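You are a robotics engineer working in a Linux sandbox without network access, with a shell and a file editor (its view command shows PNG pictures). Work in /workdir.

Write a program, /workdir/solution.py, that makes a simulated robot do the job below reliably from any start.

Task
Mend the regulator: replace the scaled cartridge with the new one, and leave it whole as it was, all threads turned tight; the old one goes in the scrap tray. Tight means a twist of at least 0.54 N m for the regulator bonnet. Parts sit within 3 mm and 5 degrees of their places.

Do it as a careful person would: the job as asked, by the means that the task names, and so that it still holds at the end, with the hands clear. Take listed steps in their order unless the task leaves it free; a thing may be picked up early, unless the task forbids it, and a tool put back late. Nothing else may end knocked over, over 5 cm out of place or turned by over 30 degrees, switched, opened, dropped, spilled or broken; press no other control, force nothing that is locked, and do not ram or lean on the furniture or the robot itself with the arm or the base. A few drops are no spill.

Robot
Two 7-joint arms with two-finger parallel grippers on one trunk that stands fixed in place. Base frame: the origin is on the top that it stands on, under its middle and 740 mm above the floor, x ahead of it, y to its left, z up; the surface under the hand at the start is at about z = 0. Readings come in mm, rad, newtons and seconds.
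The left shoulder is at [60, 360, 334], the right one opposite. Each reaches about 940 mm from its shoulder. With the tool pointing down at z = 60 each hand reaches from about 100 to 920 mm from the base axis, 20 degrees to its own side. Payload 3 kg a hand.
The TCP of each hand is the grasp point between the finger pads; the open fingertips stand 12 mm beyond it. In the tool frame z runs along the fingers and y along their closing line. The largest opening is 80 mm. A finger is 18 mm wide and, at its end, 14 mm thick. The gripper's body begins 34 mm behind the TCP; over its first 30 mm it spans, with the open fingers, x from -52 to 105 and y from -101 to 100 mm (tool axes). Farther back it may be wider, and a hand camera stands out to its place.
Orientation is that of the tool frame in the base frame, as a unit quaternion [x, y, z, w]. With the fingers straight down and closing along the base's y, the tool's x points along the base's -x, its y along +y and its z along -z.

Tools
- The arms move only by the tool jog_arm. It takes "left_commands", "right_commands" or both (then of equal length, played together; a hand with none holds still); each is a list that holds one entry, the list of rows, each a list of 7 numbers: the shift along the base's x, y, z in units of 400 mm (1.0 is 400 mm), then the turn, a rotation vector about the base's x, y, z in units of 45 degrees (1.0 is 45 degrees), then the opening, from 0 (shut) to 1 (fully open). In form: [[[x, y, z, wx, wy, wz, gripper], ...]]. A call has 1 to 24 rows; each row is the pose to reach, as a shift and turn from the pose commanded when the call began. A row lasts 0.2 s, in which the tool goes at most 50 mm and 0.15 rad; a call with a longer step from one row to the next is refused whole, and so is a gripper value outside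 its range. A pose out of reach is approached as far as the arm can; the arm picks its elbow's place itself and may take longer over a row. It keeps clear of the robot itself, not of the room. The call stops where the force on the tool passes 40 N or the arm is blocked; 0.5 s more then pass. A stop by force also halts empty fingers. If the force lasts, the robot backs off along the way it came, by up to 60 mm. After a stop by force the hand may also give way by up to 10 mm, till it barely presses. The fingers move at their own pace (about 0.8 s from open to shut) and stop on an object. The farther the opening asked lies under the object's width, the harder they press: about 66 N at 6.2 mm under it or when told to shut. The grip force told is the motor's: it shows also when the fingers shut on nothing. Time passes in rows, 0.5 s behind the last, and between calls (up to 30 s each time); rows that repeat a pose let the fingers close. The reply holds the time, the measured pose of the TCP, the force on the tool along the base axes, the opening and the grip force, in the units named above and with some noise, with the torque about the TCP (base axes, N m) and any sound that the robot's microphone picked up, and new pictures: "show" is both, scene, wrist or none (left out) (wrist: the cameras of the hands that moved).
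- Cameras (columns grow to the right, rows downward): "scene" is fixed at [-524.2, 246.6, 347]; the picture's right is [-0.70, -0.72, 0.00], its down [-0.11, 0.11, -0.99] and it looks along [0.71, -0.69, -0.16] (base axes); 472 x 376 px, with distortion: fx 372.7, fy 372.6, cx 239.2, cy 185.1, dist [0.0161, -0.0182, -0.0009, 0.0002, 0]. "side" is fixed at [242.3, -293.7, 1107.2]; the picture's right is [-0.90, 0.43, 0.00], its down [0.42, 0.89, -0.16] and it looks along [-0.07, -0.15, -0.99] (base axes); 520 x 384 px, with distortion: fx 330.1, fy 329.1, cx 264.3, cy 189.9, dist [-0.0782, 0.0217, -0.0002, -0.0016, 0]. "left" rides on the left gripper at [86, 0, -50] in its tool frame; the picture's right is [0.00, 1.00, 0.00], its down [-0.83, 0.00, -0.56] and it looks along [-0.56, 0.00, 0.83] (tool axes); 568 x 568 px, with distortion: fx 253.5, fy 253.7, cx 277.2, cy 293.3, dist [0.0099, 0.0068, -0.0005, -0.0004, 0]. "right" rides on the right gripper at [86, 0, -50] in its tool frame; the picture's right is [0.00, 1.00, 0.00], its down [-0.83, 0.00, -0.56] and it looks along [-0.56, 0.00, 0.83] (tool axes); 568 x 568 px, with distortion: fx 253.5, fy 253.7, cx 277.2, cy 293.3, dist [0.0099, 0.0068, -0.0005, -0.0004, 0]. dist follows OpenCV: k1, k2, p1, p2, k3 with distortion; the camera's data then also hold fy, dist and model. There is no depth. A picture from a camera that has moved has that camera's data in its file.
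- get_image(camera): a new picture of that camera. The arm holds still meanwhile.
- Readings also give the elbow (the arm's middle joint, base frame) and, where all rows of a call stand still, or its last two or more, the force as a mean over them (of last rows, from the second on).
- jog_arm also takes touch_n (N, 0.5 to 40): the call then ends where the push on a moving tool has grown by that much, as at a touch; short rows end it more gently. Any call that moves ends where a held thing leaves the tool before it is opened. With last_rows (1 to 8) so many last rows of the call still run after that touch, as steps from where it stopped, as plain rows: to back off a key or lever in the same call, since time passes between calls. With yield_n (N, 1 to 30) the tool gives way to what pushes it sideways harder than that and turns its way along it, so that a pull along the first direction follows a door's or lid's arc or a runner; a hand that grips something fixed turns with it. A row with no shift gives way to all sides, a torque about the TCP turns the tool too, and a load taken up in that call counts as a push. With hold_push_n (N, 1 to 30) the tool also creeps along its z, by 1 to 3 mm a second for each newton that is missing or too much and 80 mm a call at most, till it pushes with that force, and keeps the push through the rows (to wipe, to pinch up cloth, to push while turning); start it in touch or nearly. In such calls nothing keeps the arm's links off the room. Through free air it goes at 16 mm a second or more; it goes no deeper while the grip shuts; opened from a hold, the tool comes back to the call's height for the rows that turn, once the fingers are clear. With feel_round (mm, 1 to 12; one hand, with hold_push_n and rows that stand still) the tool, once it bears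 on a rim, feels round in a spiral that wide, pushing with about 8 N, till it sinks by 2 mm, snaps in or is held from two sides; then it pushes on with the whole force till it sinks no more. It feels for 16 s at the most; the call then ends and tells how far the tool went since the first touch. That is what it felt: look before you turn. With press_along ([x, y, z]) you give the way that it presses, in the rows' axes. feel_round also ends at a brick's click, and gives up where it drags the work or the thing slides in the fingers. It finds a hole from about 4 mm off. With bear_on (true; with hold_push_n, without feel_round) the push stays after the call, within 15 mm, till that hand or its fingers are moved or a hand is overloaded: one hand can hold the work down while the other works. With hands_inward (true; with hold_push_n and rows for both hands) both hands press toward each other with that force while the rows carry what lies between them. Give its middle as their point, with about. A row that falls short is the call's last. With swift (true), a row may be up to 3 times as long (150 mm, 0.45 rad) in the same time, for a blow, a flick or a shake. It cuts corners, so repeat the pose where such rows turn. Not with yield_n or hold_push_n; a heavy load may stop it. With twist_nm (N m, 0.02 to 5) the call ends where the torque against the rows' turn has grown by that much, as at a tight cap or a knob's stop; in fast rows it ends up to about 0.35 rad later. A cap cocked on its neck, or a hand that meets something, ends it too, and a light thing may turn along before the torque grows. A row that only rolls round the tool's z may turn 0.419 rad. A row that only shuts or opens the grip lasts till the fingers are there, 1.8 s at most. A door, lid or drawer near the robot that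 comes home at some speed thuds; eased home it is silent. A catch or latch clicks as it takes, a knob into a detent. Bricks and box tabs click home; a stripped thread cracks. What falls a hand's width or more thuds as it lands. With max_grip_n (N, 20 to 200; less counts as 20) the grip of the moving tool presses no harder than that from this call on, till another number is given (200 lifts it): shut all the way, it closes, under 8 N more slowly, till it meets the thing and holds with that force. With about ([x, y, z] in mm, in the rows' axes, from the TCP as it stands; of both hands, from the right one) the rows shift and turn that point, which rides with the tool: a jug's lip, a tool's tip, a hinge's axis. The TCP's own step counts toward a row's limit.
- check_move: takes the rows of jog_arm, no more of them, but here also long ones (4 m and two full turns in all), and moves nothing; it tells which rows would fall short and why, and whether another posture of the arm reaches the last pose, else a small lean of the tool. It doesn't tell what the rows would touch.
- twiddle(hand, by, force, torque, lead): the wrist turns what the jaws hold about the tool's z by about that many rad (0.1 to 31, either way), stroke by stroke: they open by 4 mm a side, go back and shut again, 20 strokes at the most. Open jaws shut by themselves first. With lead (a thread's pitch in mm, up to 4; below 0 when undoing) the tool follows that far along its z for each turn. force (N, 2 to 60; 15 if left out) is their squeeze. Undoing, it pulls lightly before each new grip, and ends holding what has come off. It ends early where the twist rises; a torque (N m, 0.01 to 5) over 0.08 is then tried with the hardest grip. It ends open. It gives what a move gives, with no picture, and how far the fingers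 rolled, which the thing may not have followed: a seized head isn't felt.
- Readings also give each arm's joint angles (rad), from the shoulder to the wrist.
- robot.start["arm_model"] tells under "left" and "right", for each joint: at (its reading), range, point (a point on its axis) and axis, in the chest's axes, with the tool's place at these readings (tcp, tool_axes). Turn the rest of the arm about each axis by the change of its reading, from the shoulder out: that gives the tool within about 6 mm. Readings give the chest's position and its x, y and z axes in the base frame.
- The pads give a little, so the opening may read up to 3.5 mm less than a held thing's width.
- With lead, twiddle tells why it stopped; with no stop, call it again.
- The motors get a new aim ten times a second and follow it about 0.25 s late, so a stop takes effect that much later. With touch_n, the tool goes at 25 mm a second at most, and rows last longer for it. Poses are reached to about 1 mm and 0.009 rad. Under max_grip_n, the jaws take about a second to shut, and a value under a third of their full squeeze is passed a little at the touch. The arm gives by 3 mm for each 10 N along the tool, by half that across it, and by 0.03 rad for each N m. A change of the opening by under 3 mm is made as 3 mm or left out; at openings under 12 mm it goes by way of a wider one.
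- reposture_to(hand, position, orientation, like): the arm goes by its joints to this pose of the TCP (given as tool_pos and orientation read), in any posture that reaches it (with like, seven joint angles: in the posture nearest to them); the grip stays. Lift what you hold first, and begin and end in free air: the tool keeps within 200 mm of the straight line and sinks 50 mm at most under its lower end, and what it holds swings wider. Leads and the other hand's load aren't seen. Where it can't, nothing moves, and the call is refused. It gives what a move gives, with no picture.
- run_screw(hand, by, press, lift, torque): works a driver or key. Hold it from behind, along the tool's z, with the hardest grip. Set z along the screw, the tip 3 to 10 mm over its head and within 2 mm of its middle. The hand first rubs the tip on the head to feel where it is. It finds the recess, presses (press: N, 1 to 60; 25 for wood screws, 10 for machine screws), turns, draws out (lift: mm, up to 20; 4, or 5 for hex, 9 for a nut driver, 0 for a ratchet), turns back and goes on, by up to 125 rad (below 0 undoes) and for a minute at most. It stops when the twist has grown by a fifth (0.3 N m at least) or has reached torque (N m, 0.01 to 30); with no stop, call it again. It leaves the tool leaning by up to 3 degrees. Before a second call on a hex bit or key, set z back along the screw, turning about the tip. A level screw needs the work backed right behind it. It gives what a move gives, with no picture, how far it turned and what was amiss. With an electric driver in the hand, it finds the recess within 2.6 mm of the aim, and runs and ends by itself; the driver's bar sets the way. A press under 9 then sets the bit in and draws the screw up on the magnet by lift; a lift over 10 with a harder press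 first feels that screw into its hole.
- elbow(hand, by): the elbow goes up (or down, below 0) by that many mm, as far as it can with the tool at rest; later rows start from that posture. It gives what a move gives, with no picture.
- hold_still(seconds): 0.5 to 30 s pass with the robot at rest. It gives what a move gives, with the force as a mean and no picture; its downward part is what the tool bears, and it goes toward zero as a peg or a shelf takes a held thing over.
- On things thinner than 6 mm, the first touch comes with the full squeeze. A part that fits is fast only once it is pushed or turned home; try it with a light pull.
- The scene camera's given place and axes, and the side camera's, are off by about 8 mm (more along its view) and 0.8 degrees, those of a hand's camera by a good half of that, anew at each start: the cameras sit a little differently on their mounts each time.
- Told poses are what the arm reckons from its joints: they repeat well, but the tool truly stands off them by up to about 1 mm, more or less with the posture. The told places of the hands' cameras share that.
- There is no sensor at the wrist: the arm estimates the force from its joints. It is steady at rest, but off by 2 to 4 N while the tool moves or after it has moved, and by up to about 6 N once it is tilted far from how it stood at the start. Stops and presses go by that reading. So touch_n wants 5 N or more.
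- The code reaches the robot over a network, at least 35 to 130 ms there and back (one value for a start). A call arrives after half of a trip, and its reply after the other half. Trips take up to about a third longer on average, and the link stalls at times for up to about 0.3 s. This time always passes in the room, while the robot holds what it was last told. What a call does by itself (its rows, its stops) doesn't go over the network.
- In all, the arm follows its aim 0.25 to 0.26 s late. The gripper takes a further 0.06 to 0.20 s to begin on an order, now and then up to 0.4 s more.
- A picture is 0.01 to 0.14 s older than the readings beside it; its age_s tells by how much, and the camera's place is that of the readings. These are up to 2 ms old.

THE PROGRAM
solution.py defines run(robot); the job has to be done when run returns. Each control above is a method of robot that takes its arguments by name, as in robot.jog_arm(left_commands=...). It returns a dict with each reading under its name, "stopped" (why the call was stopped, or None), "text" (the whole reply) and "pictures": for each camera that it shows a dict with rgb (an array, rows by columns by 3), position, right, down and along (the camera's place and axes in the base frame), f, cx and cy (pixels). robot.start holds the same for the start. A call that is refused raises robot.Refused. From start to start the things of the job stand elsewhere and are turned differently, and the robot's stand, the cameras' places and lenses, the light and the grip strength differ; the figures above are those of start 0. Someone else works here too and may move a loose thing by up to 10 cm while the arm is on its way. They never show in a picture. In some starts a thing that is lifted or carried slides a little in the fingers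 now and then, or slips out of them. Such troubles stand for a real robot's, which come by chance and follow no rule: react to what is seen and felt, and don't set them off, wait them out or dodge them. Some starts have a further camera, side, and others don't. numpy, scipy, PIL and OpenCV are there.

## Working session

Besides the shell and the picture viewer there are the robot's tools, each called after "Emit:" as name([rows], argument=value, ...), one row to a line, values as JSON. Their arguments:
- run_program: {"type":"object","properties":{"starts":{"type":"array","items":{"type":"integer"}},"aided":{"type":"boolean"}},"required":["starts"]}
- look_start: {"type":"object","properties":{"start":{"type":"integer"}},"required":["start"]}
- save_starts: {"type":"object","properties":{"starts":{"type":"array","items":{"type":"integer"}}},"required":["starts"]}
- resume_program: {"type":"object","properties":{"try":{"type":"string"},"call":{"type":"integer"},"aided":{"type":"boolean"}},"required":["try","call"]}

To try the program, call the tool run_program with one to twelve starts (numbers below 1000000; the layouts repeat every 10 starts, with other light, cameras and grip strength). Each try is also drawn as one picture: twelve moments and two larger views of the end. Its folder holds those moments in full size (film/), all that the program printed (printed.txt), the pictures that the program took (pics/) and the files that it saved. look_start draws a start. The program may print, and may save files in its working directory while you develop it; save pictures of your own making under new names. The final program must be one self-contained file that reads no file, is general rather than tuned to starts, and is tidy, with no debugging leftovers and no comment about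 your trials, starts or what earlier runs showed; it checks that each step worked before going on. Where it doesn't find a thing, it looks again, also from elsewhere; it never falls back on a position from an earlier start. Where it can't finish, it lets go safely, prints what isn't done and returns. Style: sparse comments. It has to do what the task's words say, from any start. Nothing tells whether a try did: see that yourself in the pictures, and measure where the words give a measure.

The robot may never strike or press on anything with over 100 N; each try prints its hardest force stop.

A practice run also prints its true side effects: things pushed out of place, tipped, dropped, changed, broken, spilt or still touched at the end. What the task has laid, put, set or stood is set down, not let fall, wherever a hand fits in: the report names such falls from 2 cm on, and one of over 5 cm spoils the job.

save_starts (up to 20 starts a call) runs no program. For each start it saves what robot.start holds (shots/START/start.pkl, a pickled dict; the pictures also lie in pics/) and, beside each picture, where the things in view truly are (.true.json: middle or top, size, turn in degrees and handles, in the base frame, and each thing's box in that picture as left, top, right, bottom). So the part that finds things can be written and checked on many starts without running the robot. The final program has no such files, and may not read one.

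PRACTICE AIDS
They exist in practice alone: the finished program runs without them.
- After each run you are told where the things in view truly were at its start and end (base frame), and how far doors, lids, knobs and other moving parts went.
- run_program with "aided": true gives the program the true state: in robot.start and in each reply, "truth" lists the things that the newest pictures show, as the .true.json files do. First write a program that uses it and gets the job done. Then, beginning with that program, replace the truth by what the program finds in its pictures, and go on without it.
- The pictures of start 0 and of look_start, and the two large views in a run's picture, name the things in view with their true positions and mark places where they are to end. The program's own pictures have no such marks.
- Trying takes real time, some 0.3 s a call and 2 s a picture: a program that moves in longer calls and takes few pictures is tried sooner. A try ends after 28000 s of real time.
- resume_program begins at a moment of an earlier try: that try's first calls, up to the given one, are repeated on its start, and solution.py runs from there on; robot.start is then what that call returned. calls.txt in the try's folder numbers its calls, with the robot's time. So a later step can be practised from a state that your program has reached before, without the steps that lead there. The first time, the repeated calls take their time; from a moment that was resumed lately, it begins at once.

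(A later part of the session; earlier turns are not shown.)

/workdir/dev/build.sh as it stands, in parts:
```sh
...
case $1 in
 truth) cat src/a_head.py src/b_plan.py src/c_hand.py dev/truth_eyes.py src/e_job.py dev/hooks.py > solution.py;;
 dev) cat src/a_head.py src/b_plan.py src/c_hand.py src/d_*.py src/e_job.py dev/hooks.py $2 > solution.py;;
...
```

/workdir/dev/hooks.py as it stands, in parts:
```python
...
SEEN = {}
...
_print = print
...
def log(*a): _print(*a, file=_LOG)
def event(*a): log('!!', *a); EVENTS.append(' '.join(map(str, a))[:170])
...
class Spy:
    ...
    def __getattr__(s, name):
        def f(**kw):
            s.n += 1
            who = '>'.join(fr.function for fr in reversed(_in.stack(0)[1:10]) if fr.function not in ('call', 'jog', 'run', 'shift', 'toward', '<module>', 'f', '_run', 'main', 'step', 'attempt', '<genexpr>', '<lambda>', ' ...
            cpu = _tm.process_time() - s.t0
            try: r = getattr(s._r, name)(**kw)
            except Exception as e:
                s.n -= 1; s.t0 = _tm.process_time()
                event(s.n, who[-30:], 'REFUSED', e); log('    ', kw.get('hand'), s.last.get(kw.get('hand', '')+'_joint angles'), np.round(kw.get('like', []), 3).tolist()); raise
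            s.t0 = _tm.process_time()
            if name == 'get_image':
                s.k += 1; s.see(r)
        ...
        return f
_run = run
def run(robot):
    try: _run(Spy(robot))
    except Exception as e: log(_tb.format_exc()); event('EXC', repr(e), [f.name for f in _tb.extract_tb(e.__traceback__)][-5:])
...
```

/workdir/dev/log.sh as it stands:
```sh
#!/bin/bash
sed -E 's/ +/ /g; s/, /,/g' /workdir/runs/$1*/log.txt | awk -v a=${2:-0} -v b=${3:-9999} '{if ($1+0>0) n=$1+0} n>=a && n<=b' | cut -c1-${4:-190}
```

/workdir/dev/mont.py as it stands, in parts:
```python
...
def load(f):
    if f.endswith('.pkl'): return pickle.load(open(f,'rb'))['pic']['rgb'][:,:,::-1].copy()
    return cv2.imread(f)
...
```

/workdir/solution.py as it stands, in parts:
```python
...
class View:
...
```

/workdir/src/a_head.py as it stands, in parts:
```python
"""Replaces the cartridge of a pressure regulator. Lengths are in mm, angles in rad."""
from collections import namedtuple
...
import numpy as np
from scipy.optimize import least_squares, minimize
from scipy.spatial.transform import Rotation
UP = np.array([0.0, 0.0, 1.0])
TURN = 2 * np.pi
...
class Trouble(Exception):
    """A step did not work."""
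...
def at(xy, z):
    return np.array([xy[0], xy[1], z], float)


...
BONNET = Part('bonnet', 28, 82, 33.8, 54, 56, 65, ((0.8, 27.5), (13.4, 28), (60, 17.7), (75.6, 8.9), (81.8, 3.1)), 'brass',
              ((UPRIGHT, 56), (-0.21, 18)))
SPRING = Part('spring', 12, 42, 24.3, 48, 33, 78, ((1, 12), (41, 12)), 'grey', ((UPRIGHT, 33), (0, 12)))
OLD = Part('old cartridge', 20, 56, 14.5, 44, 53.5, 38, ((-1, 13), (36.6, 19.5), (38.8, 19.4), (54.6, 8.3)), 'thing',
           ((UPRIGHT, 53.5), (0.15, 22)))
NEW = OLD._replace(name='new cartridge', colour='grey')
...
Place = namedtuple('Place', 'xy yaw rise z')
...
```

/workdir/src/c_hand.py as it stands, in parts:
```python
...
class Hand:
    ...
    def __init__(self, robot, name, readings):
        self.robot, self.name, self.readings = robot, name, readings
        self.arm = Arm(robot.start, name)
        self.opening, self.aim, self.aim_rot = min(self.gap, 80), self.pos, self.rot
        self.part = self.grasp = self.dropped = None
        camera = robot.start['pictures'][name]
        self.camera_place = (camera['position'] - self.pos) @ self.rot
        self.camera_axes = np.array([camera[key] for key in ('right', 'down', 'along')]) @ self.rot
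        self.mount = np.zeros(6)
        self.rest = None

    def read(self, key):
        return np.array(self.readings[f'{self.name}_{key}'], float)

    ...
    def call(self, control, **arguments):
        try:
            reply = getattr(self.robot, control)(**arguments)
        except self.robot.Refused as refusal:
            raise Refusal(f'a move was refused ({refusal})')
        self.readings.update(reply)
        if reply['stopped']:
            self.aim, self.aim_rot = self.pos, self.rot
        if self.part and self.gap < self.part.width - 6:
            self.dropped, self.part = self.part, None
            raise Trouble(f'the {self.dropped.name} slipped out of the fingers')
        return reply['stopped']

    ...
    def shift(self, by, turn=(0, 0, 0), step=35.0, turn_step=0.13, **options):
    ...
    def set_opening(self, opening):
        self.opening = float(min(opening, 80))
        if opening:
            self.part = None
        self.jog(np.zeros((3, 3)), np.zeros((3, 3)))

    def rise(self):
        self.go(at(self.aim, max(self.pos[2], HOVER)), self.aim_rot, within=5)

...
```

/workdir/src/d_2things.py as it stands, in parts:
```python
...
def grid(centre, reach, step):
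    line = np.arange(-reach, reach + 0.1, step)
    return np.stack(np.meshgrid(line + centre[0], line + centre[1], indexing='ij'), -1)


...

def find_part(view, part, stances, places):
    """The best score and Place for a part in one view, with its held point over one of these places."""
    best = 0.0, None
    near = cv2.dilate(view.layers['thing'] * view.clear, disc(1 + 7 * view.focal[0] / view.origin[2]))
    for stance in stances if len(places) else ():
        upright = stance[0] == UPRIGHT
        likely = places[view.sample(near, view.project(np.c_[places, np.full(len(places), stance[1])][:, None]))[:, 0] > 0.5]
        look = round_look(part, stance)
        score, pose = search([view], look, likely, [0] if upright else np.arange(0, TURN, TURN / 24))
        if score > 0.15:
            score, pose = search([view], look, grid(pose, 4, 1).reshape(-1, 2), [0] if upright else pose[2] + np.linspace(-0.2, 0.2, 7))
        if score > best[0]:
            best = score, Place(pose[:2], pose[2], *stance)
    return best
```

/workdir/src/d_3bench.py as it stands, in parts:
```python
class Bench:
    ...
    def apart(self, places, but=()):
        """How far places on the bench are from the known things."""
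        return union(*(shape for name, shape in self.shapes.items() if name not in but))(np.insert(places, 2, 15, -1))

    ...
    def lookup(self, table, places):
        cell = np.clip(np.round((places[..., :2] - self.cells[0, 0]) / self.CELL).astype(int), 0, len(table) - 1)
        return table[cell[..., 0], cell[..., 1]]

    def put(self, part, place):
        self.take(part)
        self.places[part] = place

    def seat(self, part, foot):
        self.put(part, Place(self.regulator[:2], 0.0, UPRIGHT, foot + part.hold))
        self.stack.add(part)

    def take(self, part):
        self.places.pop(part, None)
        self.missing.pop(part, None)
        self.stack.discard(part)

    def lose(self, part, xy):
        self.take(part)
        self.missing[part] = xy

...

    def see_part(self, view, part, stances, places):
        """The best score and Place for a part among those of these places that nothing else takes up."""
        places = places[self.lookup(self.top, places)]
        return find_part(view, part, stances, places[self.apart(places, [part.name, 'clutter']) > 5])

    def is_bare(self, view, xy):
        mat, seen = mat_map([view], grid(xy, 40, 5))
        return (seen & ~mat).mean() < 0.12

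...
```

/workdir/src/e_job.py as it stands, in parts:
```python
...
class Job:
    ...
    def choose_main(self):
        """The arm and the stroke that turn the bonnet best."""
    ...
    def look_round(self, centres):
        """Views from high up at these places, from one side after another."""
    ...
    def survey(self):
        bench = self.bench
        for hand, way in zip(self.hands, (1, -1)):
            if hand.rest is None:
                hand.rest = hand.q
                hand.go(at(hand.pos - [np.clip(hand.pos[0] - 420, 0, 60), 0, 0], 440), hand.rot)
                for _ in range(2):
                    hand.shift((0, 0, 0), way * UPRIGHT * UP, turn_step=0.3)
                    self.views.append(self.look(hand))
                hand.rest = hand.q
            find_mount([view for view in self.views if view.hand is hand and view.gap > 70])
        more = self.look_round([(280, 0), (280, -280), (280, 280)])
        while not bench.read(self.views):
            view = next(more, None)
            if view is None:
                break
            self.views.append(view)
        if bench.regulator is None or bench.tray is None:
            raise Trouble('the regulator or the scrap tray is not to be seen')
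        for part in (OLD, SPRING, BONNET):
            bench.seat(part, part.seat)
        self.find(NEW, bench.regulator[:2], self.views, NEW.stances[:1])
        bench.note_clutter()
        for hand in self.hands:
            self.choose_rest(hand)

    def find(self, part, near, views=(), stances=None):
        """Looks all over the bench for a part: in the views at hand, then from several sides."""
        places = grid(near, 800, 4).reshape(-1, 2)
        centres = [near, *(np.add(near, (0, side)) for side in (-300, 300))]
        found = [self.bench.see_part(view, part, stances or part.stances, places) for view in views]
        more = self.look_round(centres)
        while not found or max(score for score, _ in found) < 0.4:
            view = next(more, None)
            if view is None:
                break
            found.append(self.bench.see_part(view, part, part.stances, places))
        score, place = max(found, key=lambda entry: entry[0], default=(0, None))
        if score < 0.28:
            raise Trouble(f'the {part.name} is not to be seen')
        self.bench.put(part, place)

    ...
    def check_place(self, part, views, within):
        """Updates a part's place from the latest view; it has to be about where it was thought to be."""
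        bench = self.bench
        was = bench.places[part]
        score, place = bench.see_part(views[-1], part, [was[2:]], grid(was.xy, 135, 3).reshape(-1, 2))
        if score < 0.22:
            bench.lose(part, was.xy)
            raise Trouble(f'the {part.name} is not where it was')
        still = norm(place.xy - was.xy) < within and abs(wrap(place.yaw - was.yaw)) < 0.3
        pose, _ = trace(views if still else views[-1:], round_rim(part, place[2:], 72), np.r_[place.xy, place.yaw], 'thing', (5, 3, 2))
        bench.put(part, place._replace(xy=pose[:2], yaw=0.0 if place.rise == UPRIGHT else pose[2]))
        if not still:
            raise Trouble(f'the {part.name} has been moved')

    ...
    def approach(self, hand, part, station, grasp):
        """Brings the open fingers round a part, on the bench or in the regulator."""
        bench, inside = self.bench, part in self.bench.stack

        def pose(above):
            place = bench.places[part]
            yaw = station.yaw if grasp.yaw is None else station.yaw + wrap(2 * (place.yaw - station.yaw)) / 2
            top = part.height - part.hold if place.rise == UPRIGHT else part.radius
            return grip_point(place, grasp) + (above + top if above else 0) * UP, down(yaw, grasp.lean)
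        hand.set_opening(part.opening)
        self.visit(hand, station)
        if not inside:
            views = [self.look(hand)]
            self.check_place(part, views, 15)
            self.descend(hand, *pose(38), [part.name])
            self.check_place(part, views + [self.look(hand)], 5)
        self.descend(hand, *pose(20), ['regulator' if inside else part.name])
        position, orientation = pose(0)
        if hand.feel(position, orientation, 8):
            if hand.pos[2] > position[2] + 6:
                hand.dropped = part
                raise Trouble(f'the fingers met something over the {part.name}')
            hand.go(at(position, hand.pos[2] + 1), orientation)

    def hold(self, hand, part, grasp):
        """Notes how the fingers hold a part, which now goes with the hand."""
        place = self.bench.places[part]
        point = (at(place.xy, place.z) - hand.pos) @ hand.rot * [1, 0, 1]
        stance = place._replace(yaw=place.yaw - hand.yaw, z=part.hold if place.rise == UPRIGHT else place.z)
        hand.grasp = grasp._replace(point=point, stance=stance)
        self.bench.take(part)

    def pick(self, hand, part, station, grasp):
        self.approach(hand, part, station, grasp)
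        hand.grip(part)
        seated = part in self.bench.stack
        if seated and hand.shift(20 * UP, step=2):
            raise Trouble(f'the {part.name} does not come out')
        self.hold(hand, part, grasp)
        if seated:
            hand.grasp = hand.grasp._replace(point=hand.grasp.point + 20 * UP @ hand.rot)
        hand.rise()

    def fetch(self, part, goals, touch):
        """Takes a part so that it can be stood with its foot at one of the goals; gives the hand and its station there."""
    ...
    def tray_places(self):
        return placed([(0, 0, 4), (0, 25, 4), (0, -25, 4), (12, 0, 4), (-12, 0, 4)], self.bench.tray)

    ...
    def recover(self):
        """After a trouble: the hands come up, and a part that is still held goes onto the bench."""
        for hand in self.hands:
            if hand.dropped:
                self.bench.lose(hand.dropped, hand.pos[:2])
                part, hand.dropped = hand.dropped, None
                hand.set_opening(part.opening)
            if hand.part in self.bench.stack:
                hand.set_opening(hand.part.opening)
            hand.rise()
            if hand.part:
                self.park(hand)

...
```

```bash
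cd /workdir; python3 - <<'E'
def sub(f, a, b, n=1):
    s=open(f).read(); assert s.count(a)==n or n==0 and a in s, (f,a,s.count(a)); open(f,'w').write(s.replace(a,b))
f='src/e_job.py'
sub(f,'''        if seated and hand.shift(20 * UP, step=2):
            raise Trouble(f'the {part.name} does not come out')
        self.hold(hand, part, grasp)
        if seated:
            hand.grasp = hand.grasp._replace(point=hand.grasp.point + 20 * UP @ hand.rot)
        hand.rise()
''','''        self.hold(hand, part, grasp)
        if seated and hand.shift(40 * UP, step=2.5):
            self.bench.seat(part, part.seat)
            raise Trouble(f'the {part.name} does not come out')
        hand.rise()
''')
sub(f,'''                self.bench.lose(hand.dropped, hand.pos[:2])
                part, hand.dropped = hand.dropped, None
                hand.set_opening(part.opening)
''','''                self.bench.lose(hand.dropped, hand.pos[:2])
                hand.dropped = None
''')
sub(f,'hand.dropped','hand.lost',0)
sub(f,'''        places = grid(near, 800, 4).reshape(-1, 2)
        centres = [near, *(np.add(near, (0, side)) for side in (-300, 300))]
        found = [self.bench.see_part(view, part, stances or part.stances, places) for view in views]
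        more = self.look_round(centres)
''','''        places = self.bench.vacant(grid(near, 800, 4))
        found = [find_part(view, part, part.stances[:1], places) for view in views]
        more = self.look_round([near + (0, side) for side in (0, -300, 300)])
''')
sub(f,"def find(self, part, near, views=(), stances=None):","def find(self, part, near, views=()):")
sub(f,"self.find(NEW, bench.regulator[:2], self.views, NEW.stances[:1])","self.find(NEW, bench.regulator[:2], self.views)")
sub(f,"found.append(self.bench.see_part(view, part, part.stances, places))","found.append(find_part(view, part, part.stances, places))")
sub(f,"score, place = bench.see_part(views[-1], part, [was[2:]], grid(was.xy, 135, 3).reshape(-1, 2))",
 "places = bench.vacant(grid(was.xy, 135, 3), [part.name, 'clutter'])\n        score, place = find_part(views[-1], part, [was[2:]], places, was.yaw + np.linspace(-1.25, 1.25, 11))")
f='src/d_3bench.py'
s=open(f).read(); a=s.index('    def see_part'); b=s.index('    def is_bare')
s=s[:a]+'''    def vacant(self, places, but=()):
        """Those of the places that lie on the bench and that no known thing takes up."""
        places = places[self.lookup(self.top, places)]
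        return places[self.apart(places, but) > 5]

'''+s[b:]; open(f,'w').write(s)
f='src/d_2things.py'
sub(f,"def find_part(view, part, stances, places):","def find_part(view, part, stances, places, yaws=np.arange(24) * TURN / 24):")
sub(f,"[0] if upright else np.arange(0, TURN, TURN / 24))","[0] if upright else yaws)")
f='src/c_hand.py'
sub(f,'self.dropped','self.lost',0)
sub(f,'self.gap < self.part.width - 6','self.gap < self.part.width / 2')
s=open('src/a_head.py').read().replace('least_squares, minimize','least_squares'); open('src/a_head.py','w').write(s)
f='dev/hooks.py'
sub(f,"'set_opening', 'picture'","'set_opening', 'look', 'look_round'")
s=open(f).read()
s=s.replace('''_run = run
def run(robot):
    try: _run(Spy(robot))''','''_init = Trouble.__init__
def _ti(s, *a): _init(s, *a); event(SPY[0].n, 'TROUBLE', *a) if not isinstance(s, Refusal) else None
Trouble.__init__ = _ti
def _wrap(obj, name, fmt):
    f = getattr(obj, name) if not isinstance(obj, dict) else obj[name]
    def g(*a, **k):
        r = f(*a, **k); log('   #', name, *fmt(r, *a)); return r
    setattr(obj, name, g) if not isinstance(obj, dict) else obj.__setitem__(name, g)
def _tr(part):
    t = [v for k, v in SEEN.items() if part.name.replace('old', 'scaled') in k]
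    return ('true', t[0].get('centre'), t[0].get('tilt'), t[0].get('yaw')) if t else ()
_wrap(globals(), 'find_part', lambda r, v, part, *a: (part.name, '%.2f' % r[0], r[1] and np.r_[r[1].xy, r[1].yaw, r[1].rise], *_tr(part)))
_wrap(globals(), 'trace', lambda r, *a: (r[0], '%.2f' % r[1]))
_wrap(Job, 'station', lambda r, s, hand, pos, *a: (hand.name[0], pos, 'yaw %.2f lean %.2f sweep %.1f room %.0f' % r[2:]))
_wrap(Bench, 'read', lambda r, s, *a: (r, s.regulator, s.tray, s.leaflet))
_wrap(Bench, 'see_tray', lambda r, s, *a: (r, s.tray))
SPY = []
_run = run
def run(robot):
    SPY.append(Spy(robot))
    try: _run(SPY[0]); event('END t%.0f calls %d cpu %.0f' % (SPY[0].last['clock'], SPY[0].n, _tm.process_time()))''')
open(f,'w').write(s)
E
grep -A1 'left the tool' runs/011_start25/log.txt | cut -c1-200; dev/build.sh dev; python3 -m pyflakes solution.py 2>/dev/null | head
cat > /tmp/mock.py <<'E'
# smoke test: replays the survey of an old run, then moves ideally
import sys, os, glob, pickle, numpy as np
os.chdir('/tmp'); os.makedirs('mk',exist_ok=True); os.chdir('mk')
exec(open('/workdir/solution.py').read())
d='/workdir/runs/011_start31'
start=pickle.load(open(d+'/p00.pkl','rb')); P=[pickle.load(open(d+'/p%02d.pkl'%i,'rb')) for i in range(1,5)]
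class R:
    Refused=KeyError
    def __init__(s): s.start=start
job=Job(R())
for p in P:
    job.hands[0].readings.update(p['read']); h=job.hands[p['cam']=='left']
    job.views.append(View(p['pic'],h,job.hands))
for h in job.hands: h.rest=h.q
SPY.append(type('S',(),{'n':0}))
import time; t=time.time()
job.survey(); _print(job.bench.places, time.time()-t)
st,job.main=job.choose_main(); _print(st, time.time()-t)
job.pick=lambda *a: _print('pick',a[0].name,a[2].room,a[3])
for p in (BONNET,SPRING): job.bench.take(p)
_print(job.fetch(OLD,job.tray_places(),['tray'])[1], time.time()-t)
job.bench.take(OLD)
_print(job.fetch(NEW,at(job.bench.regulator,38)[None],['regulator'])[1], time.time()-t)
for part in (NEW,SPRING,BONNET):
  for yaw in (0,1.5,3,4.5):
    job.bench.put(part,Place(np.array([260.,100]),yaw,*part.stances[1]))
    job.park=lambda *a: None
    try: _print(part.name,yaw,job.fetch(part,at(job.bench.regulator,part.seat)[None],['regulator'])[1].room, time.time()-t)
    except Trouble as e: _print(e)
    job.bench.take(part)
E
python3 /tmp/mock.py
```

```text
!! 132 fit_new>visit>travel stopped (right hand): the held thing left the tool; the commanded pose is now the measured one
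!! 132 fit_new>visit>travel ['heard: thud']
{Part(name='old cartridge', radius=20, height=56, width=14.5, opening=44, hold=53.5, seat=38, profile=((-1, 13), (36.6, 19.5), (38.8, 19.4), (54.6, 8.3)), colour='thing', stances=((1.5707963267948966, 53.5), (0.15, 22))): Place(xy=array([ 300., -152.]), yaw=0.0, rise=1.5707963267948966, z=91.5), Part(name='spring', radius=12, height=42, width=24.3, opening=48, hold=33, seat=78, profile=((1, 12), (41, 12)), colour='grey', stances=((1.5707963267948966, 33), (0, 12))): Place(xy=array([ 300., -152.]), yaw=0.0, rise=1.5707963267948966, z=111), Part(name='bonnet', radius=28, height=82, width=33.8, opening=54, hold=56, seat=65, profile=((0.8, 27.5), (13.4, 28), (60, 17.7), (75.6, 8.9), (81.8, 3.1)), colour='brass', stances=((1.5707963267948966, 56), (-0.21, 18))): Place(xy=array([ 300., -152.]), yaw=0.0, rise=1.5707963267948966, z=121), Part(name='new cartridge', radius=20, height=56, width=14.5, opening=44, hold=53.5, seat=38, profile=((-1, 13), (36.6, 19.5), (38.8, 19.4), (54.6, 8.3)), colour='grey', stances=((1.5707963267948966, 53.5), (0.15, 22))): Place(xy=array([195., -93.]), yaw=np.float64(0.0), rise=1.5707963267948966, z=53.5)} 8.971692562103271
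Station(q=array([ 0.7 ,  0.22,  0.44,  2.14, -0.13,  0.81, -2.27]), xy=array([ 300., -152.]), yaw=np.float64(2.7934850720630267), lean=0.0, sweep=2.6, room=np.float64(28.67782621104591)) 11.582879543304443
pick right 35.21702494721124 Grasp(yaw=None, lean=0.0, upright=0.0, point=None, stance=None)
Station(q=array([-2.51, -1.29,  1.2 ,  2.84,  1.14,  1.41, -2.9 ]), xy=array([ 116., -669.]), yaw=np.float64(0.6777835343309007), lean=0.0, sweep=0.0, room=np.float64(41.58746815923631)) 14.054598093032837
pick left 40.21653593972509 Grasp(yaw=None, lean=0.0, upright=0.0, point=None, stance=None)
Station(q=array([ 0.73,  0.22,  0.42,  2.14, -0.12,  0.81,  1.3 ]), xy=array([ 300., -152.]), yaw=np.float64(0.08901164632151387), lean=0.0, sweep=0.0, room=np.float64(85.65691432014694)) 14.95708703994751
pick left 13.46921716088494 Grasp(yaw=3.141592653589793, lean=0.0, upright=1.4207963267948966, point=None, stance=None)
new cartridge 0 24.097353279823167 23.725229263305664
pick right 80.25994775827297 Grasp(yaw=4.641592653589793, lean=-0.3, upright=1.1207963267948966, point=None, stance=None)
new cartridge 1.5 45.01737322212091 25.574631929397583
pick right 24.91338667130092 Grasp(yaw=6.141592653589793, lean=-0.3, upright=1.1207963267948966, point=None, stance=None)
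new cartridge 3 46.32854814777306 26.96526575088501
pick left 30.681592738795217 Grasp(yaw=4.5, lean=0.5, upright=-0.9207963267948966, point=None, stance=None)
new cartridge 4.5 52.09934849853957 31.711124420166016
pick right 13.23694017599388 Grasp(yaw=3.141592653589793, lean=0.0, upright=1.5707963267948966, point=None, stance=None)
spring 0 16.708404257708143 40.262797117233276
pick right 76.78479353099222 Grasp(yaw=4.641592653589793, lean=-0.3, upright=1.2707963267948965, point=None, stance=None)
spring 1.5 51.03019956472144 42.01618790626526
pick right 23.28111618031985 Grasp(yaw=6.141592653589793, lean=-0.3, upright=1.2707963267948965, point=None, stance=None)
spring 3 51.04945413903644 43.2804799079895
pick left 29.459196390005516 Grasp(yaw=4.5, lean=0.5, upright=-1.0707963267948966, point=None, stance=None)
spring 4.5 36.699591069470785 47.71355581283569
pick right 12.46392273355832 Grasp(yaw=3.141592653589793, lean=-0.3, upright=1.4807963267948965, point=None, stance=None)
bonnet 0 32.016558964691086 56.09274506568909
pick right 46.26820938115776 Grasp(yaw=4.641592653589793, lean=-0.3, upright=1.4807963267948965, point=None, stance=None)
bonnet 1.5 33.431445079325954 57.849693775177
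pick right 23.350619654944147 Grasp(yaw=6.141592653589793, lean=-0.3, upright=1.4807963267948965, point=None, stance=None)
bonnet 3 33.65176864365756 59.130348443984985
pick left 31.298017234636745 Grasp(yaw=4.5, lean=0.5, upright=-1.2807963267948965, point=None, stance=None)
bonnet 4.5 35.67022272172349 63.48868227005005
```

Emit:
run_program(starts=[40,41,42,43,44,45,46,47,48,49,22,25], aided=true)

```text
start 40: the program ran to its end; ended at 301 s after 153 calls; force stops 11, the hardest at 114 N; side effects: none; picture: runs/012_start40/film.png
truly, at the start (base frame, mm): new cartridge middle [287.0, -401.0, 28.0], turned -56.0 degrees; regulator bonnet middle [251.0, -200.0, 106.0], turned -90.0 degrees; scrap tray top [32.0, -604.0, 4.0], turned -87.0 degrees; leaflet middle [517.0, -283.0, 133.0], turned -71.0 degrees; bonnet spanner middle [238.0, -567.0, 22.0], turned -3.0 degrees; tool rest middle [238.0, -567.0, 10.0], turned -3.0 degrees
truly, at the end (base frame, mm): new cartridge middle [287.0, -401.0, 28.0], turned -56.0 degrees; regulator bonnet middle [251.0, -200.0, 112.0], turned 1.0 degrees; scrap tray top [32.0, -604.0, 4.0], turned -87.0 degrees; leaflet middle [517.0, -283.0, 133.0], turned -71.0 degrees; bonnet spanner middle [238.0, -567.0, 22.0], turned -3.0 degrees; tool rest middle [238.0, -567.0, 10.0], turned -3.0 degrees
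136 TROUBLE the right hand was stopped on its way (stopped in row 4 (right hand): the force on the tool passed its limit at 69 N (the readings are from after the stop); t
141 >pick>approach>descend>go stopped in row 4 (right hand): the force on the tool passed its limit at 111 N (the readings are from after the stop); the command
141 TROUBLE the right hand was stopped on its way (stopped in row 4 (right hand): the force on the tool passed its limit at 111 N (the readings are from after the stop); 
151 TROUBLE the fingers met something over the old cartridge
PRINT Stopped, as the fingers met something over the old cartridge. Not done: put the old cartridge in the scrap tray; fit the new cartridge; fit the spring; screw the bo
END t301 calls 153 cpu 55

start 41: the program ran to its end; ended at 236 s after 129 calls; force stops 0; side effects: none; picture: runs/012_start41/film.png
truly, at the start (base frame, mm): new cartridge middle [194.0, -94.0, 28.0], turned -177.0 degrees; regulator bonnet middle [301.0, -150.0, 106.0], turned -90.0 degrees; scrap tray top [115.0, -646.0, 4.0], turned -89.0 degrees; leaflet middle [561.0, -161.0, 133.0], turned -75.0 degrees; bonnet spanner middle [289.0, -384.0, 22.0], turned 15.0 degrees; tool rest middle [289.0, -384.0, 10.0], turned 15.0 degrees
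truly, at the end (base frame, mm): new cartridge middle [194.0, -94.0, 28.0], turned -177.0 degrees; regulator spring middle [240.0, 72.0, 21.0], turned 112.0 degrees; regulator bonnet middle [433.0, 264.0, 41.0], turned 74.0 degrees; scaled cartridge middle [301.0, -150.0, 66.0], turned -90.0 degrees; scrap tray top [115.0, -646.0, 4.0], turned -89.0 degrees; leaflet middle [561.0, -161.0, 133.0], turned -75.0 degrees; bonnet spanner middle [289.0, -384.0, 22.0], turned 15.0 degrees; tool rest middle [289.0, -384.0, 10.0], turned 15.0 degrees
110 TROUBLE the way down is not clear
114 TROUBLE the way down is not clear
118 TROUBLE the way down is not clear
122 TROUBLE the way down is not clear
PRINT Stopped, as the way down is not clear. Not done: take the spring out; put the old cartridge in the scrap tray; fit the new cartridge; fit the spring; screw the bonn
END t236 calls 129 cpu 25

start 42: the program ran to its end; ended at 2001 s after 1558 calls; force stops 0; side effects: none; picture: runs/012_start42/film.png
truly, at the start (base frame, mm): new cartridge middle [148.0, -189.0, 28.0], turned -4.0 degrees; regulator bonnet middle [301.0, -200.0, 106.0], turned -90.0 degrees; scrap tray top [74.0, -704.0, 4.0], turned -114.0 degrees; leaflet middle [495.0, -120.0, 133.0], turned -80.0 degrees; bonnet spanner middle [221.0, -471.0, 22.0], turned 2.0 degrees; tool rest middle [220.0, -471.0, 10.0], turned 2.0 degrees
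truly, at the end (base frame, mm): new cartridge middle [191.0, -136.0, 28.0], turned 132.0 degrees; regulator spring middle [241.0, 7.0, 21.0], turned -34.0 degrees; regulator bonnet middle [415.0, 293.0, 41.0], turned 17.0 degrees; scaled cartridge middle [72.0, -700.0, 32.0], turned 132.0 degrees; scrap tray top [74.0, -704.0, 4.0], turned -114.0 degrees; leaflet middle [495.0, -120.0, 133.0], turned -80.0 degrees; bonnet spanner middle [221.0, -471.0, 22.0], turned 2.0 degrees; tool rest middle [220.0, -471.0, 10.0], turned 2.0 degrees
1184 TROUBLE the new cartridge does not go in
1306 TROUBLE the new cartridge does not go in
1430 TROUBLE the new cartridge does not go in
1550 TROUBLE the new cartridge does not go in
PRINT Stopped, as the new cartridge does not go in. Not done: fit the new cartridge; fit the spring; screw the bonnet on tight; move the hands clear.
END t2001 calls 1558 cpu 48

start 43: the program ran to its end; ended at 1380 s after 1046 calls; force stops 0; side effects: none; picture: runs/012_start43/film.png
truly, at the start (base frame, mm): new cartridge middle [165.0, 62.0, 28.0], turned -28.0 degrees; regulator bonnet middle [301.0, 50.0, 106.0], turned -90.0 degrees; scrap tray top [116.0, -109.0, 4.0], turned 89.0 degrees; diaphragm box middle [661.0, 550.0, 30.0], turned -86.0 degrees; leaflet middle [583.0, 70.0, 133.0], turned -90.0 degrees; bonnet spanner middle [451.0, -310.0, 22.0], turned 0.0 degrees
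truly, at the end (base frame, mm): new cartridge middle [336.0, -463.0, 18.0], turned -65.0 degrees; regulator spring middle [352.0, -184.0, 21.0], turned -6.0 degrees; regulator bonnet middle [320.0, 295.0, 41.0], turned 34.0 degrees; scaled cartridge middle [116.0, -109.0, 32.0], turned -124.0 degrees; scrap tray top [116.0, -109.0, 4.0], turned 89.0 degrees; bonnet spanner middle [451.0, -305.0, 22.0], turned 0.0 degrees; tool rest middle [451.0, -310.0, 10.0], turned 0.0 degrees
1043 let_go>feel ['head pan, tilt: [-0.211, 1.124]']
1044 let_go>feel ['head pan, tilt: [-0.211, 1.124]']
1045 let_go ['head pan, tilt: [-0.211, 1.124]']
1046 let_go>rise>go ['head pan, tilt: [-0.211, 1.124]']
PRINT Stopped, as the right hand did not reach its aim. Not done: fit the new cartridge; fit the spring; screw the bonnet on tight; move the hands clear.
END t1380 calls 1046 cpu 49

start 44: the program ran to its end; ended at 249 s after 130 calls; force stops 0; side effects: none; picture: runs/012_start44/film.png
truly, at the start (base frame, mm): new cartridge middle [382.0, -282.0, 28.0], turned -160.0 degrees; regulator bonnet middle [301.0, -150.0, 106.0], turned -90.0 degrees; scrap tray top [169.0, -615.0, 4.0], turned -129.0 degrees; bonnet spanner middle [320.0, -425.0, 22.0], turned -20.0 degrees; tool rest middle [320.0, -425.0, 10.0], turned -20.0 degrees; leaflet middle [557.0, -92.0, 133.0], turned -82.0 degrees; scrap tray middle [169.0, -615.0, 13.0], turned -129.0 degrees
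truly, at the end (base frame, mm): new cartridge middle [382.0, -282.0, 28.0], turned -160.0 degrees; regulator spring middle [272.0, 87.0, 21.0], turned 175.0 degrees; regulator bonnet middle [448.0, 344.0, 41.0], turned 84.0 degrees; scaled cartridge middle [301.0, -150.0, 66.0], turned -90.0 degrees; scrap tray top [169.0, -615.0, 4.0], turned -129.0 degrees; leaflet middle [557.0, -92.0, 133.0], turned -82.0 degrees; bonnet spanner middle [320.0, -425.0, 22.0], turned -20.0 degrees; tool rest middle [320.0, -425.0, 10.0], turned -20.0 degrees
111 TROUBLE the way down is not clear
115 TROUBLE the way down is not clear
119 TROUBLE the way down is not clear
123 TROUBLE the way down is not clear
PRINT Stopped, as the way down is not clear. Not done: take the spring out; put the old cartridge in the scrap tray; fit the new cartridge; fit the spring; screw the bonn
END t249 calls 130 cpu 25

start 45: the program ran to its end; ended at 2144 s after 1589 calls; force stops 0; side effects: none; picture: runs/012_start45/film.png
truly, at the start (base frame, mm): new cartridge middle [358.0, -70.0, 28.0], turned 161.0 degrees; regulator bonnet middle [301.0, 150.0, 106.0], turned -90.0 degrees; scrap tray top [73.0, -172.0, 4.0], turned -96.0 degrees; leaflet middle [506.0, 62.0, 133.0], turned -90.0 degrees; bonnet spanner middle [465.0, -234.0, 22.0], turned -20.0 degrees; tool rest middle [465.0, -234.0, 10.0], turned -20.0 degrees; diaphragm box middle [661.0, 650.0, 30.0], turned -86.0 degrees
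truly, at the end (base frame, mm): new cartridge middle [431.0, -360.0, 28.0], turned 149.0 degrees; regulator bonnet middle [240.0, -73.0, 41.0], turned -56.0 degrees; scaled cartridge middle [78.0, -147.0, 32.0], turned -57.0 degrees; scrap tray top [73.0, -172.0, 4.0], turned -96.0 degrees; bonnet spanner middle [465.0, -234.0, 22.0], turned -20.0 degrees; tool rest middle [465.0, -234.0, 10.0], turned -20.0 degrees; leaflet middle [506.0, 62.0, 133.0], turned -90.0 degrees
1217 TROUBLE the new cartridge does not go in
1341 TROUBLE the new cartridge does not go in
1460 TROUBLE the new cartridge does not go in
1579 TROUBLE the new cartridge does not go in
PRINT Stopped, as the new cartridge does not go in. Not done: fit the new cartridge; fit the spring; screw the bonnet on tight; move the hands clear.
END t2144 calls 1589 cpu 50

start 46: the program ran to its end; ended at 739 s after 499 calls; force stops 0; side effects: none; picture: runs/012_start46/film.png
truly, at the start (base frame, mm): new cartridge middle [293.0, 193.0, 28.0], turned 113.0 degrees; regulator bonnet middle [201.0, 150.0, 106.0], turned -90.0 degrees; scrap tray top [64.0, -172.0, 4.0], turned -81.0 degrees; leaflet middle [518.0, 69.0, 133.0], turned -91.0 degrees; diaphragm box middle [561.0, 650.0, 30.0], turned -86.0 degrees
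truly, at the end (base frame, mm): new cartridge middle [301.0, 265.0, 28.0], turned 43.0 degrees; regulator spring middle [288.0, -39.0, 21.0], turned -146.0 degrees; regulator bonnet middle [302.0, 106.0, 41.0], turned -115.0 degrees; scaled cartridge middle [59.0, -170.0, 32.0], turned 33.0 degrees; scrap tray top [64.0, -172.0, 4.0], turned -81.0 degrees; leaflet middle [518.0, 69.0, 133.0], turned -91.0 degrees
491 TROUBLE the new cartridge is out of clear reach
493 TROUBLE the new cartridge is out of clear reach
495 TROUBLE the new cartridge is out of clear reach
497 TROUBLE the new cartridge is out of clear reach
PRINT Stopped, as the new cartridge is out of clear reach. Not done: fit the new cartridge; fit the spring; screw the bonnet on tight; move the hands clear.
END t739 calls 499 cpu 65

start 47: the program ran to its end; ended at 1916 s after 1459 calls; force stops 2, the hardest at 40 N; side effects: none; picture: runs/012_start47/film.png
truly, at the start (base frame, mm): new cartridge middle [246.0, -85.0, 28.0], turned -39.0 degrees; regulator bonnet middle [99.0, -50.0, 106.0], turned 90.0 degrees; scrap tray top [346.0, 278.0, 4.0], turned 72.0 degrees; scrap tray middle [346.0, 278.0, 13.0], turned 72.0 degrees
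truly, at the end (base frame, mm): new cartridge middle [384.0, -39.0, 28.0], turned 49.0 degrees; regulator spring middle [368.0, -152.0, 21.0], turned 42.0 degrees; regulator bonnet middle [289.0, 55.0, 41.0], turned 63.0 degrees; scaled cartridge middle [349.0, 276.0, 32.0], turned 26.0 degrees; scrap tray top [346.0, 278.0, 4.0], turned 72.0 degrees; scrap tray middle [346.0, 278.0, 13.0], turned 72.0 degrees; bonnet spanner middle [95.0, 230.0, 22.0], turned -167.0 degrees; tool rest middle [95.0, 230.0, 10.0], turned -167.0 degrees
1158 fit>feel stopped in row 4 (right hand): the force on the tool passed its limit at 40 N (the readings are from after the stop); the commande
1211 TROUBLE the new cartridge does not go in
1333 TROUBLE the new cartridge does not go in
1450 TROUBLE the new cartridge does not go in
PRINT Stopped, as the new cartridge does not go in. Not done: fit the new cartridge; fit the spring; screw the bonnet on tight; move the hands clear.
END t1916 calls 1459 cpu 77

start 48: the program ran to its end; ended at 196 s after 112 calls; force stops 0; side effects: none; picture: runs/012_start48/film.png
truly, at the start (base frame, mm): new cartridge middle [270.0, -399.0, 28.0], turned -41.0 degrees; regulator bonnet middle [251.0, -200.0, 106.0], turned -90.0 degrees; leaflet middle [460.0, -60.0, 133.0], turned -69.0 degrees; bonnet spanner middle [302.0, -494.0, 22.0], turned 8.0 degrees; tool rest middle [302.0, -494.0, 10.0], turned 8.0 degrees
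truly, at the end (base frame, mm): new cartridge middle [270.0, -399.0, 28.0], turned -41.0 degrees; regulator spring middle [250.0, -200.0, 99.0], turned -90.0 degrees; regulator bonnet middle [352.0, -328.0, 41.0], turned -32.0 degrees; scaled cartridge middle [251.0, -200.0, 66.0], turned -90.0 degrees; scrap tray top [68.0, -679.0, 4.0], turned -69.0 degrees; bonnet spanner middle [302.0, -494.0, 22.0], turned 8.0 degrees; tool rest middle [302.0, -494.0, 10.0], turned 8.0 degrees; leaflet middle [460.0, -60.0, 133.0], turned -69.0 degrees
94 TROUBLE the way down is not clear
98 TROUBLE the way down is not clear
102 TROUBLE the way down is not clear
106 TROUBLE the way down is not clear
PRINT Stopped, as the way down is not clear. Not done: take the bonnet off; take the spring out; put the old cartridge in the scrap tray; fit the new cartridge; fit the s
END t196 calls 112 cpu 22

start 49: the program ran to its end; ended at 1073 s after 803 calls; force stops 1, the hardest at 40 N; side effects: none; picture: runs/012_start49/film.png
truly, at the start (base frame, mm): new cartridge middle [266.0, -399.0, 28.0], turned -122.0 degrees; regulator bonnet middle [251.0, -200.0, 106.0], turned -90.0 degrees; scrap tray top [-7.0, -605.0, 4.0], turned -108.0 degrees; bonnet spanner middle [225.0, -613.0, 22.0], turned 22.0 degrees; leaflet middle [502.0, -213.0, 133.0], turned -97.0 degrees; tool rest middle [225.0, -613.0, 10.0], turned 22.0 degrees
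truly, at the end (base frame, mm): new cartridge middle [394.0, -640.0, 18.0], turned -169.0 degrees; regulator spring middle [416.0, 232.0, 21.0], turned -88.0 degrees; regulator bonnet middle [272.0, 57.0, 41.0], turned 32.0 degrees; scaled cartridge middle [-7.0, -608.0, 32.0], turned 133.0 degrees; scrap tray top [-7.0, -605.0, 4.0], turned -108.0 degrees; bonnet spanner middle [225.0, -613.0, 22.0], turned 22.0 degrees; tool rest middle [225.0, -613.0, 10.0], turned 22.0 degrees
541 TROUBLE the new cartridge has been moved
548 TROUBLE the new cartridge has been moved
663 TROUBLE the new cartridge does not go in
788 TROUBLE the new cartridge does not go in
PRINT Stopped, as the new cartridge does not go in. Not done: fit the new cartridge; fit the spring; screw the bonnet on tight; move the hands clear.
END t1073 calls 799 cpu 54

start 22: the program ran to its end; ended at 1696 s after 1249 calls; force stops 0; side effects: none; picture: runs/012_start22/film.png
truly, at the start (base frame, mm): new cartridge middle [148.0, -189.0, 28.0], turned -4.0 degrees; regulator bonnet middle [301.0, -200.0, 106.0], turned -90.0 degrees; leaflet middle [495.0, -120.0, 133.0], turned -80.0 degrees; bonnet spanner middle [221.0, -471.0, 22.0], turned 2.0 degrees; tool rest middle [220.0, -471.0, 10.0], turned 2.0 degrees
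truly, at the end (base frame, mm): new cartridge middle [240.0, 101.0, 28.0], turned -70.0 degrees; regulator spring middle [192.0, -120.0, 21.0], turned 34.0 degrees; regulator bonnet middle [239.0, 7.0, 41.0], turned 46.0 degrees; scaled cartridge middle [76.0, -700.0, 32.0], turned 133.0 degrees; scrap tray top [74.0, -704.0, 4.0], turned -114.0 degrees; leaflet middle [495.0, -120.0, 133.0], turned -80.0 degrees
978 TROUBLE the new cartridge does not go in
1103 TROUBLE the new cartridge does not go in
1234 TROUBLE the new cartridge does not go in
1240 TROUBLE the way down is not clear
PRINT Stopped, as the way down is not clear. Not done: fit the new cartridge; fit the spring; screw the bonnet on tight; move the hands clear.
END t1696 calls 1249 cpu 52

start 25: the program ran to its end; ended at 1395 s after 1057 calls; force stops 1, the hardest at 40 N; side effects: none; picture: runs/012_start25/film.png
truly, at the start (base frame, mm): new cartridge middle [358.0, -70.0, 28.0], turned 161.0 degrees; regulator bonnet middle [301.0, 150.0, 106.0], turned -90.0 degrees; scrap tray top [73.0, -172.0, 4.0], turned -96.0 degrees; leaflet middle [506.0, 62.0, 133.0], turned -90.0 degrees; bonnet spanner middle [465.0, -234.0, 22.0], turned -20.0 degrees; tool rest middle [465.0, -234.0, 10.0], turned -20.0 degrees
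truly, at the end (base frame, mm): new cartridge middle [341.0, -220.0, 18.0], turned -93.0 degrees; regulator spring middle [230.0, 195.0, 13.0], turned -130.0 degrees; regulator bonnet middle [240.0, -72.0, 41.0], turned -58.0 degrees; scaled cartridge middle [74.0, -147.0, 32.0], turned -66.0 degrees; scrap tray top [73.0, -172.0, 4.0], turned -96.0 degrees; bonnet spanner middle [465.0, -234.0, 22.0], turned -20.0 degrees; tool rest middle [465.0, -234.0, 10.0], turned -20.0 degrees; scrap tray middle [73.0, -172.0, 13.0], turned -96.0 degrees; leaflet middle [506.0, 62.0, 133.0], turned -90.0 degrees
1040 TROUBLE no free place for the new cartridge
1045 TROUBLE no free place for the new cartridge
1050 TROUBLE no free place for the new cartridge
1053 let_go>feel SLID new cartridge [16.47 -0.16 24.82] [19.92  0.45 22.44] t 81
PRINT Stopped, as no free place for the new cartridge. Not done: fit the new cartridge; fit the spring; screw the bonnet on tight; move the hands clear.
END t1395 calls 1057 cpu 56
```

```bash
cd /workdir; dev/log.sh 012_start40 40 100 200 | grep -v 'regrip' | head -70
```

```text
42 take_bonnet_off>unscrew l t97 [251.0,-199.8,124.4] y-140.4 F [0.7,0.4,-3.1] T -0.08 g 33.6 [bonnet [-0. 0. 15.] t0] 
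46 take_bonnet_off>unscrew l t108 [251.0,-200.0,124.6] y-140.1 F [0.8,1.2,-3.3] T -0.05 g 33.6 [bonnet [-0. 0. 15.] t0] 
47 take_bonnet_off>unscrew l t109 [251.0,-200.0,124.5] y-140.2 F [0.3,3.3,0.0] T -0.07 g 33.6 [bonnet [-0. 0. 14.] t0] STOP
51 take_bonnet_off>unscrew l t120 [251.1,-199.7,126.1] y-140.4 F [-0.4,-0.1,-2.3] T -0.1 g 33.6 [bonnet [-0. 0. 16.] t0] 
52 take_bonnet_off>unscrew l t121 [251.1,-199.7,126.1] y-140.4 F [-0.3,1.9,0.5] T -0.05 g 33.6 [bonnet [-0. 0. 16.] t0] STOP
56 take_bonnet_off>unscrew l t132 [251.2,-199.6,127.0] y-140.0 F [2.0,0.3,-2.7] T -0.04 g 33.6 [bonnet [-0. 0. 16.] t0] 
57 take_bonnet_off>unscrew l t133 [251.2,-199.6,127.0] y-140.1 F [2.0,1.4,-0.6] T -0.04 g 33.6 [bonnet [-0. 0. 16.] t0] STOP
61 take_bonnet_off>unscrew l t144 [251.0,-199.7,128.5] y-140.4 F [0.8,1.0,0.1] T 0.0 g 33.6 [bonnet [-0. 0. 16.] t0] 
62 take_bonnet_off>unscrew l t146 [251.0,-199.8,141.2] y-140.5 F [0.7,1.9,-2.7] T -0.24 g 33.6 [bonnet [-0. 0. 15.] t0] 
!! 63 onnet_off>unscrew>rise>go stopped in row 4 (left hand): the held thing left the tool; the commanded pose is now the measured one
63 take_bonnet_off>unscrew>rise>go l t147 [251.5,-200.1,214.9] y-140.5 F [1.2,0.7,-0.8] T 0.05 g 0.0 STOP
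!! 63 TROUBLE the bonnet slipped out of the fingers
64 recover>rise>go r t148 [379.4,-483.7,440.5] y-179.9 F [-0.4,-0.3,-0.3] T 0.05 g 80.0 
65 recover>rise>go l t149 [251.5,-200.2,214.9] y-140.5 F [1.1,0.8,-0.7] T 0.02 g 0.0 
 # station l [ 121.5 -200.2 400. ] yaw 0.00 lean 0.00 sweep 0.0 room 29
66 take_bonnet_off>recall>find>visit>travel l t152 [228.2,-207.1,291.6] y-93.4 F [2.6,1.3,-1.5] T -0.2 g 0.0 dev 0.02 
67 take_bonnet_off>recall>find>visit>travel l t154 [197.0,-202.5,366.0] y-46.8 F [3.1,2.9,-1.8] T -0.15 g 0.0 dev 0.08 
68 take_bonnet_off>recall>find>visit>travel l t156 [157.4,-186.9,435.7] y-0.8 F [2.6,0.6,0.1] T -0.1 g 0.0 dev 0.11 
69 take_bonnet_off>recall>find>visit>travel l t157 [120.9,-200.5,399.5] y0.1 F [3.0,0.4,1.4] T -0.15 g 0.0 dev 0.02 
70 take_bonnet_off>recall>find PIC p07 
 # find_part bonnet 0.45 [ 301.5 -199.2 0. 1.57] true [251.0,-200.0,112.0] 0 1.0
 # station l [ 251.05 -199.79 111. ] yaw 0.01 lean 0.00 sweep 0.0 room 48
71 take_spring_out>pick>approach l t160 cpu1.6 [121.4,-200.4,399.6] y0.1 F [3.0,0.4,1.2] T -0.14 g 48.5 
72 ke_spring_out>pick>approach>visit>travel l t161 [293.1,-180.8,233.1] y-10.3 F [-0.3,1.8,0.1] T 0.14 g 48.5 dev 0.01 
73 ke_spring_out>pick>approach>visit>travel l t162 [250.6,-199.5,215.0] y0.8 F [1.3,1.1,-1.6] T -0.19 g 48.5 dev 0.01 
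74 take_spring_out>pick>approach>descend>go l t164 [251.0,-199.5,140.0] y0.7 F [1.5,1.0,1.7] T -0.04 g 48.5 
75 take_spring_out>pick>approach>feel l t166 [251.3,-200.1,118.2] y0.7 F [2.3,0.9,1.2] T 0.04 g 48.5 STOP
76 take_spring_out>pick>approach>feel l t167 [251.4,-200.0,120.4] y0.7 F [1.3,0.6,-1.4] T -0.07 g 48.5 
77 take_spring_out>pick>approach>feel l t169 [251.5,-200.2,118.2] y0.7 F [1.9,2.4,0.6] T 0.06 g 48.5 STOP
!! 77 TROUBLE the fingers met something over the spring
78 recover>rise>go r t170 [379.4,-483.6,440.5] y-179.9 F [0.7,-0.4,-1.0] T 0.04 g 80.0 
79 recover>rise>go l t171 [251.1,-199.7,214.7] y0.7 F [1.8,1.9,-0.8] T -0.24 g 48.5 
 # station l [ 121.5 -200.1 400. ] yaw 0.00 lean 0.00 sweep 0.0 room 29
80 take_spring_out>recall>find>visit>travel l t173 [216.2,-200.2,348.9] y-8.5 F [3.0,1.9,-1.6] T -0.04 g 48.5 dev 0.09 
81 take_spring_out>recall>find>visit>travel l t174 [121.3,-199.9,400.2] y-0.1 F [1.1,1.0,-1.3] T -0.06 g 48.5 dev 0.03 
82 take_spring_out>recall>find PIC p08 
 # find_part spring 0.66 [ 211.5 -293.1 1.57 0. ]
 # station l [ 251.05 -199.79 91.5 ] yaw 0.01 lean 0.00 sweep 0.0 room 37
 # station l [ 32. -604. 57.5] yaw 0.00 lean 0.00 sweep 0.0 room -inf
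 # station l [ 30.75 -579.03 57.5 ] yaw 0.00 lean 0.00 sweep 0.0 room -inf
 # station l [ 33.25 -628.97 57.5 ] yaw 0.00 lean 0.00 sweep 0.0 room -inf
 # station l [ 43.99 -603.4 57.5 ] yaw 0.00 lean 0.00 sweep 0.0 room -inf
 # station l [ 20.01 -604.6 57.5 ] yaw 0.00 lean 0.00 sweep 0.0 room -inf
 # station r [ 251.05 -199.79 91.5 ] yaw 0.04 lean 0.00 sweep 0.0 room -13733
 # station l [ 251.05 -199.79 93.35] yaw -0.13 lean 0.25 sweep 0.0 room 34
 # station l [ 32. -604. 57.5] yaw 0.00 lean 0.25 sweep 0.0 room -inf
 # station l [ 30.75 -579.03 57.5 ] yaw 0.00 lean 0.25 sweep 0.0 room -inf
 # station l [ 33.25 -628.97 57.5 ] yaw 0.00 lean 0.25 sweep 0.0 room -inf
 # station l [ 43.99 -603.4 57.5 ] yaw 0.00 lean 0.25 sweep 0.0 room -inf
 # station l [ 20.01 -604.6 57.5 ] yaw 0.00 lean 0.25 sweep 0.0 room -inf
 # station r [ 251.05 -199.79 93.35] yaw 0.49 lean 0.25 sweep 0.0 room 25
 # station r [ 32. -604. 57.5] yaw -1.36 lean 0.25 sweep 0.0 room 30
83 scrap_old>fetch>pick>approach r t180 cpu3.9 [379.3,-483.7,440.5] y-179.9 F [0.9,-0.5,-1.2] T 0.05 g 44.1 
84 fetch>pick>approach>visit>retire>travel l t182 [398.6,-32.5,426.4] y-21.9 F [0.9,0.9,0.4] T 0.08 g 48.5 dev 0.07 
85 fetch>pick>approach>visit>retire>travel l t184 [517.2,246.6,449.8] y-43.8 F [2.4,0.8,0.0] T -0.09 g 48.5 dev 0.01 
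86 fetch>pick>approach>visit>retire>travel l t186 [456.6,519.0,456.7] y-66.2 F [1.8,0.8,-0.8] T -0.03 g 48.5 dev 0.01 
87 fetch>pick>approach>visit>retire>travel l t188 [270.4,688.5,440.0] y-90.5 F [2.0,0.2,0.3] T -0.12 g 48.5 dev 0.00 
88 rap_old>fetch>pick>approach>visit>travel r t190 [331.2,-315.9,441.3] y137.3 F [-1.2,-1.0,-2.1] T 0.01 g 44.1 dev 0.03 
89 rap_old>fetch>pick>approach>visit>travel r t192 [283.2,-210.3,351.1] y87.4 F [-1.2,-3.0,-1.2] T 0.05 g 44.1 dev 0.03 
90 rap_old>fetch>pick>approach>visit>travel r t194 [250.9,-199.3,215.2] y27.8 F [1.2,-0.7,0.7] T -0.03 g 44.1 dev 0.04 
!! 91 >pick>approach>descend>go stopped in row 4 (right hand): the force on the tool passed its limit at 57 N (the readings are from after the stop); the commande
91 fetch>pick>approach>descend>go r t196 [249.9,-199.9,118.4] y27.9 F [0.6,0.4,0.5] T 0.02 g 44.1 STOP
!! 91 TROUBLE the right hand was stopped on its way (stopped in row 4 (right hand): the force on the tool passed its limit at 57 N (the readings are from after the stop); the commanded pose is now the
92 recover>rise>go r t197 [250.1,-199.8,214.7] y27.9 F [1.1,-2.8,-0.9] T -0.16 g 44.1 
93 recover>rise>go l t198 [270.9,688.3,440.0] y-90.5 F [1.4,0.2,0.5] T -0.05 g 48.5 
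 # station l [ 251.05 -199.79 91.5 ] yaw 3.15 lean 0.00 sweep 0.0 room 37
 # station l [ 32. -604. 57.5] yaw 0.00 lean 0.00 sweep 0.0 room -inf
 # station l [ 30.75 -579.03 57.5 ] yaw 0.00 lean 0.00 sweep 0.0 room -inf
 # station l [ 33.25 -628.97 57.5 ] yaw 0.00 lean 0.00 sweep 0.0 room -inf
 # station l [ 43.99 -603.4 57.5 ] yaw 0.00 lean 0.00 sweep 0.0 room -inf
```

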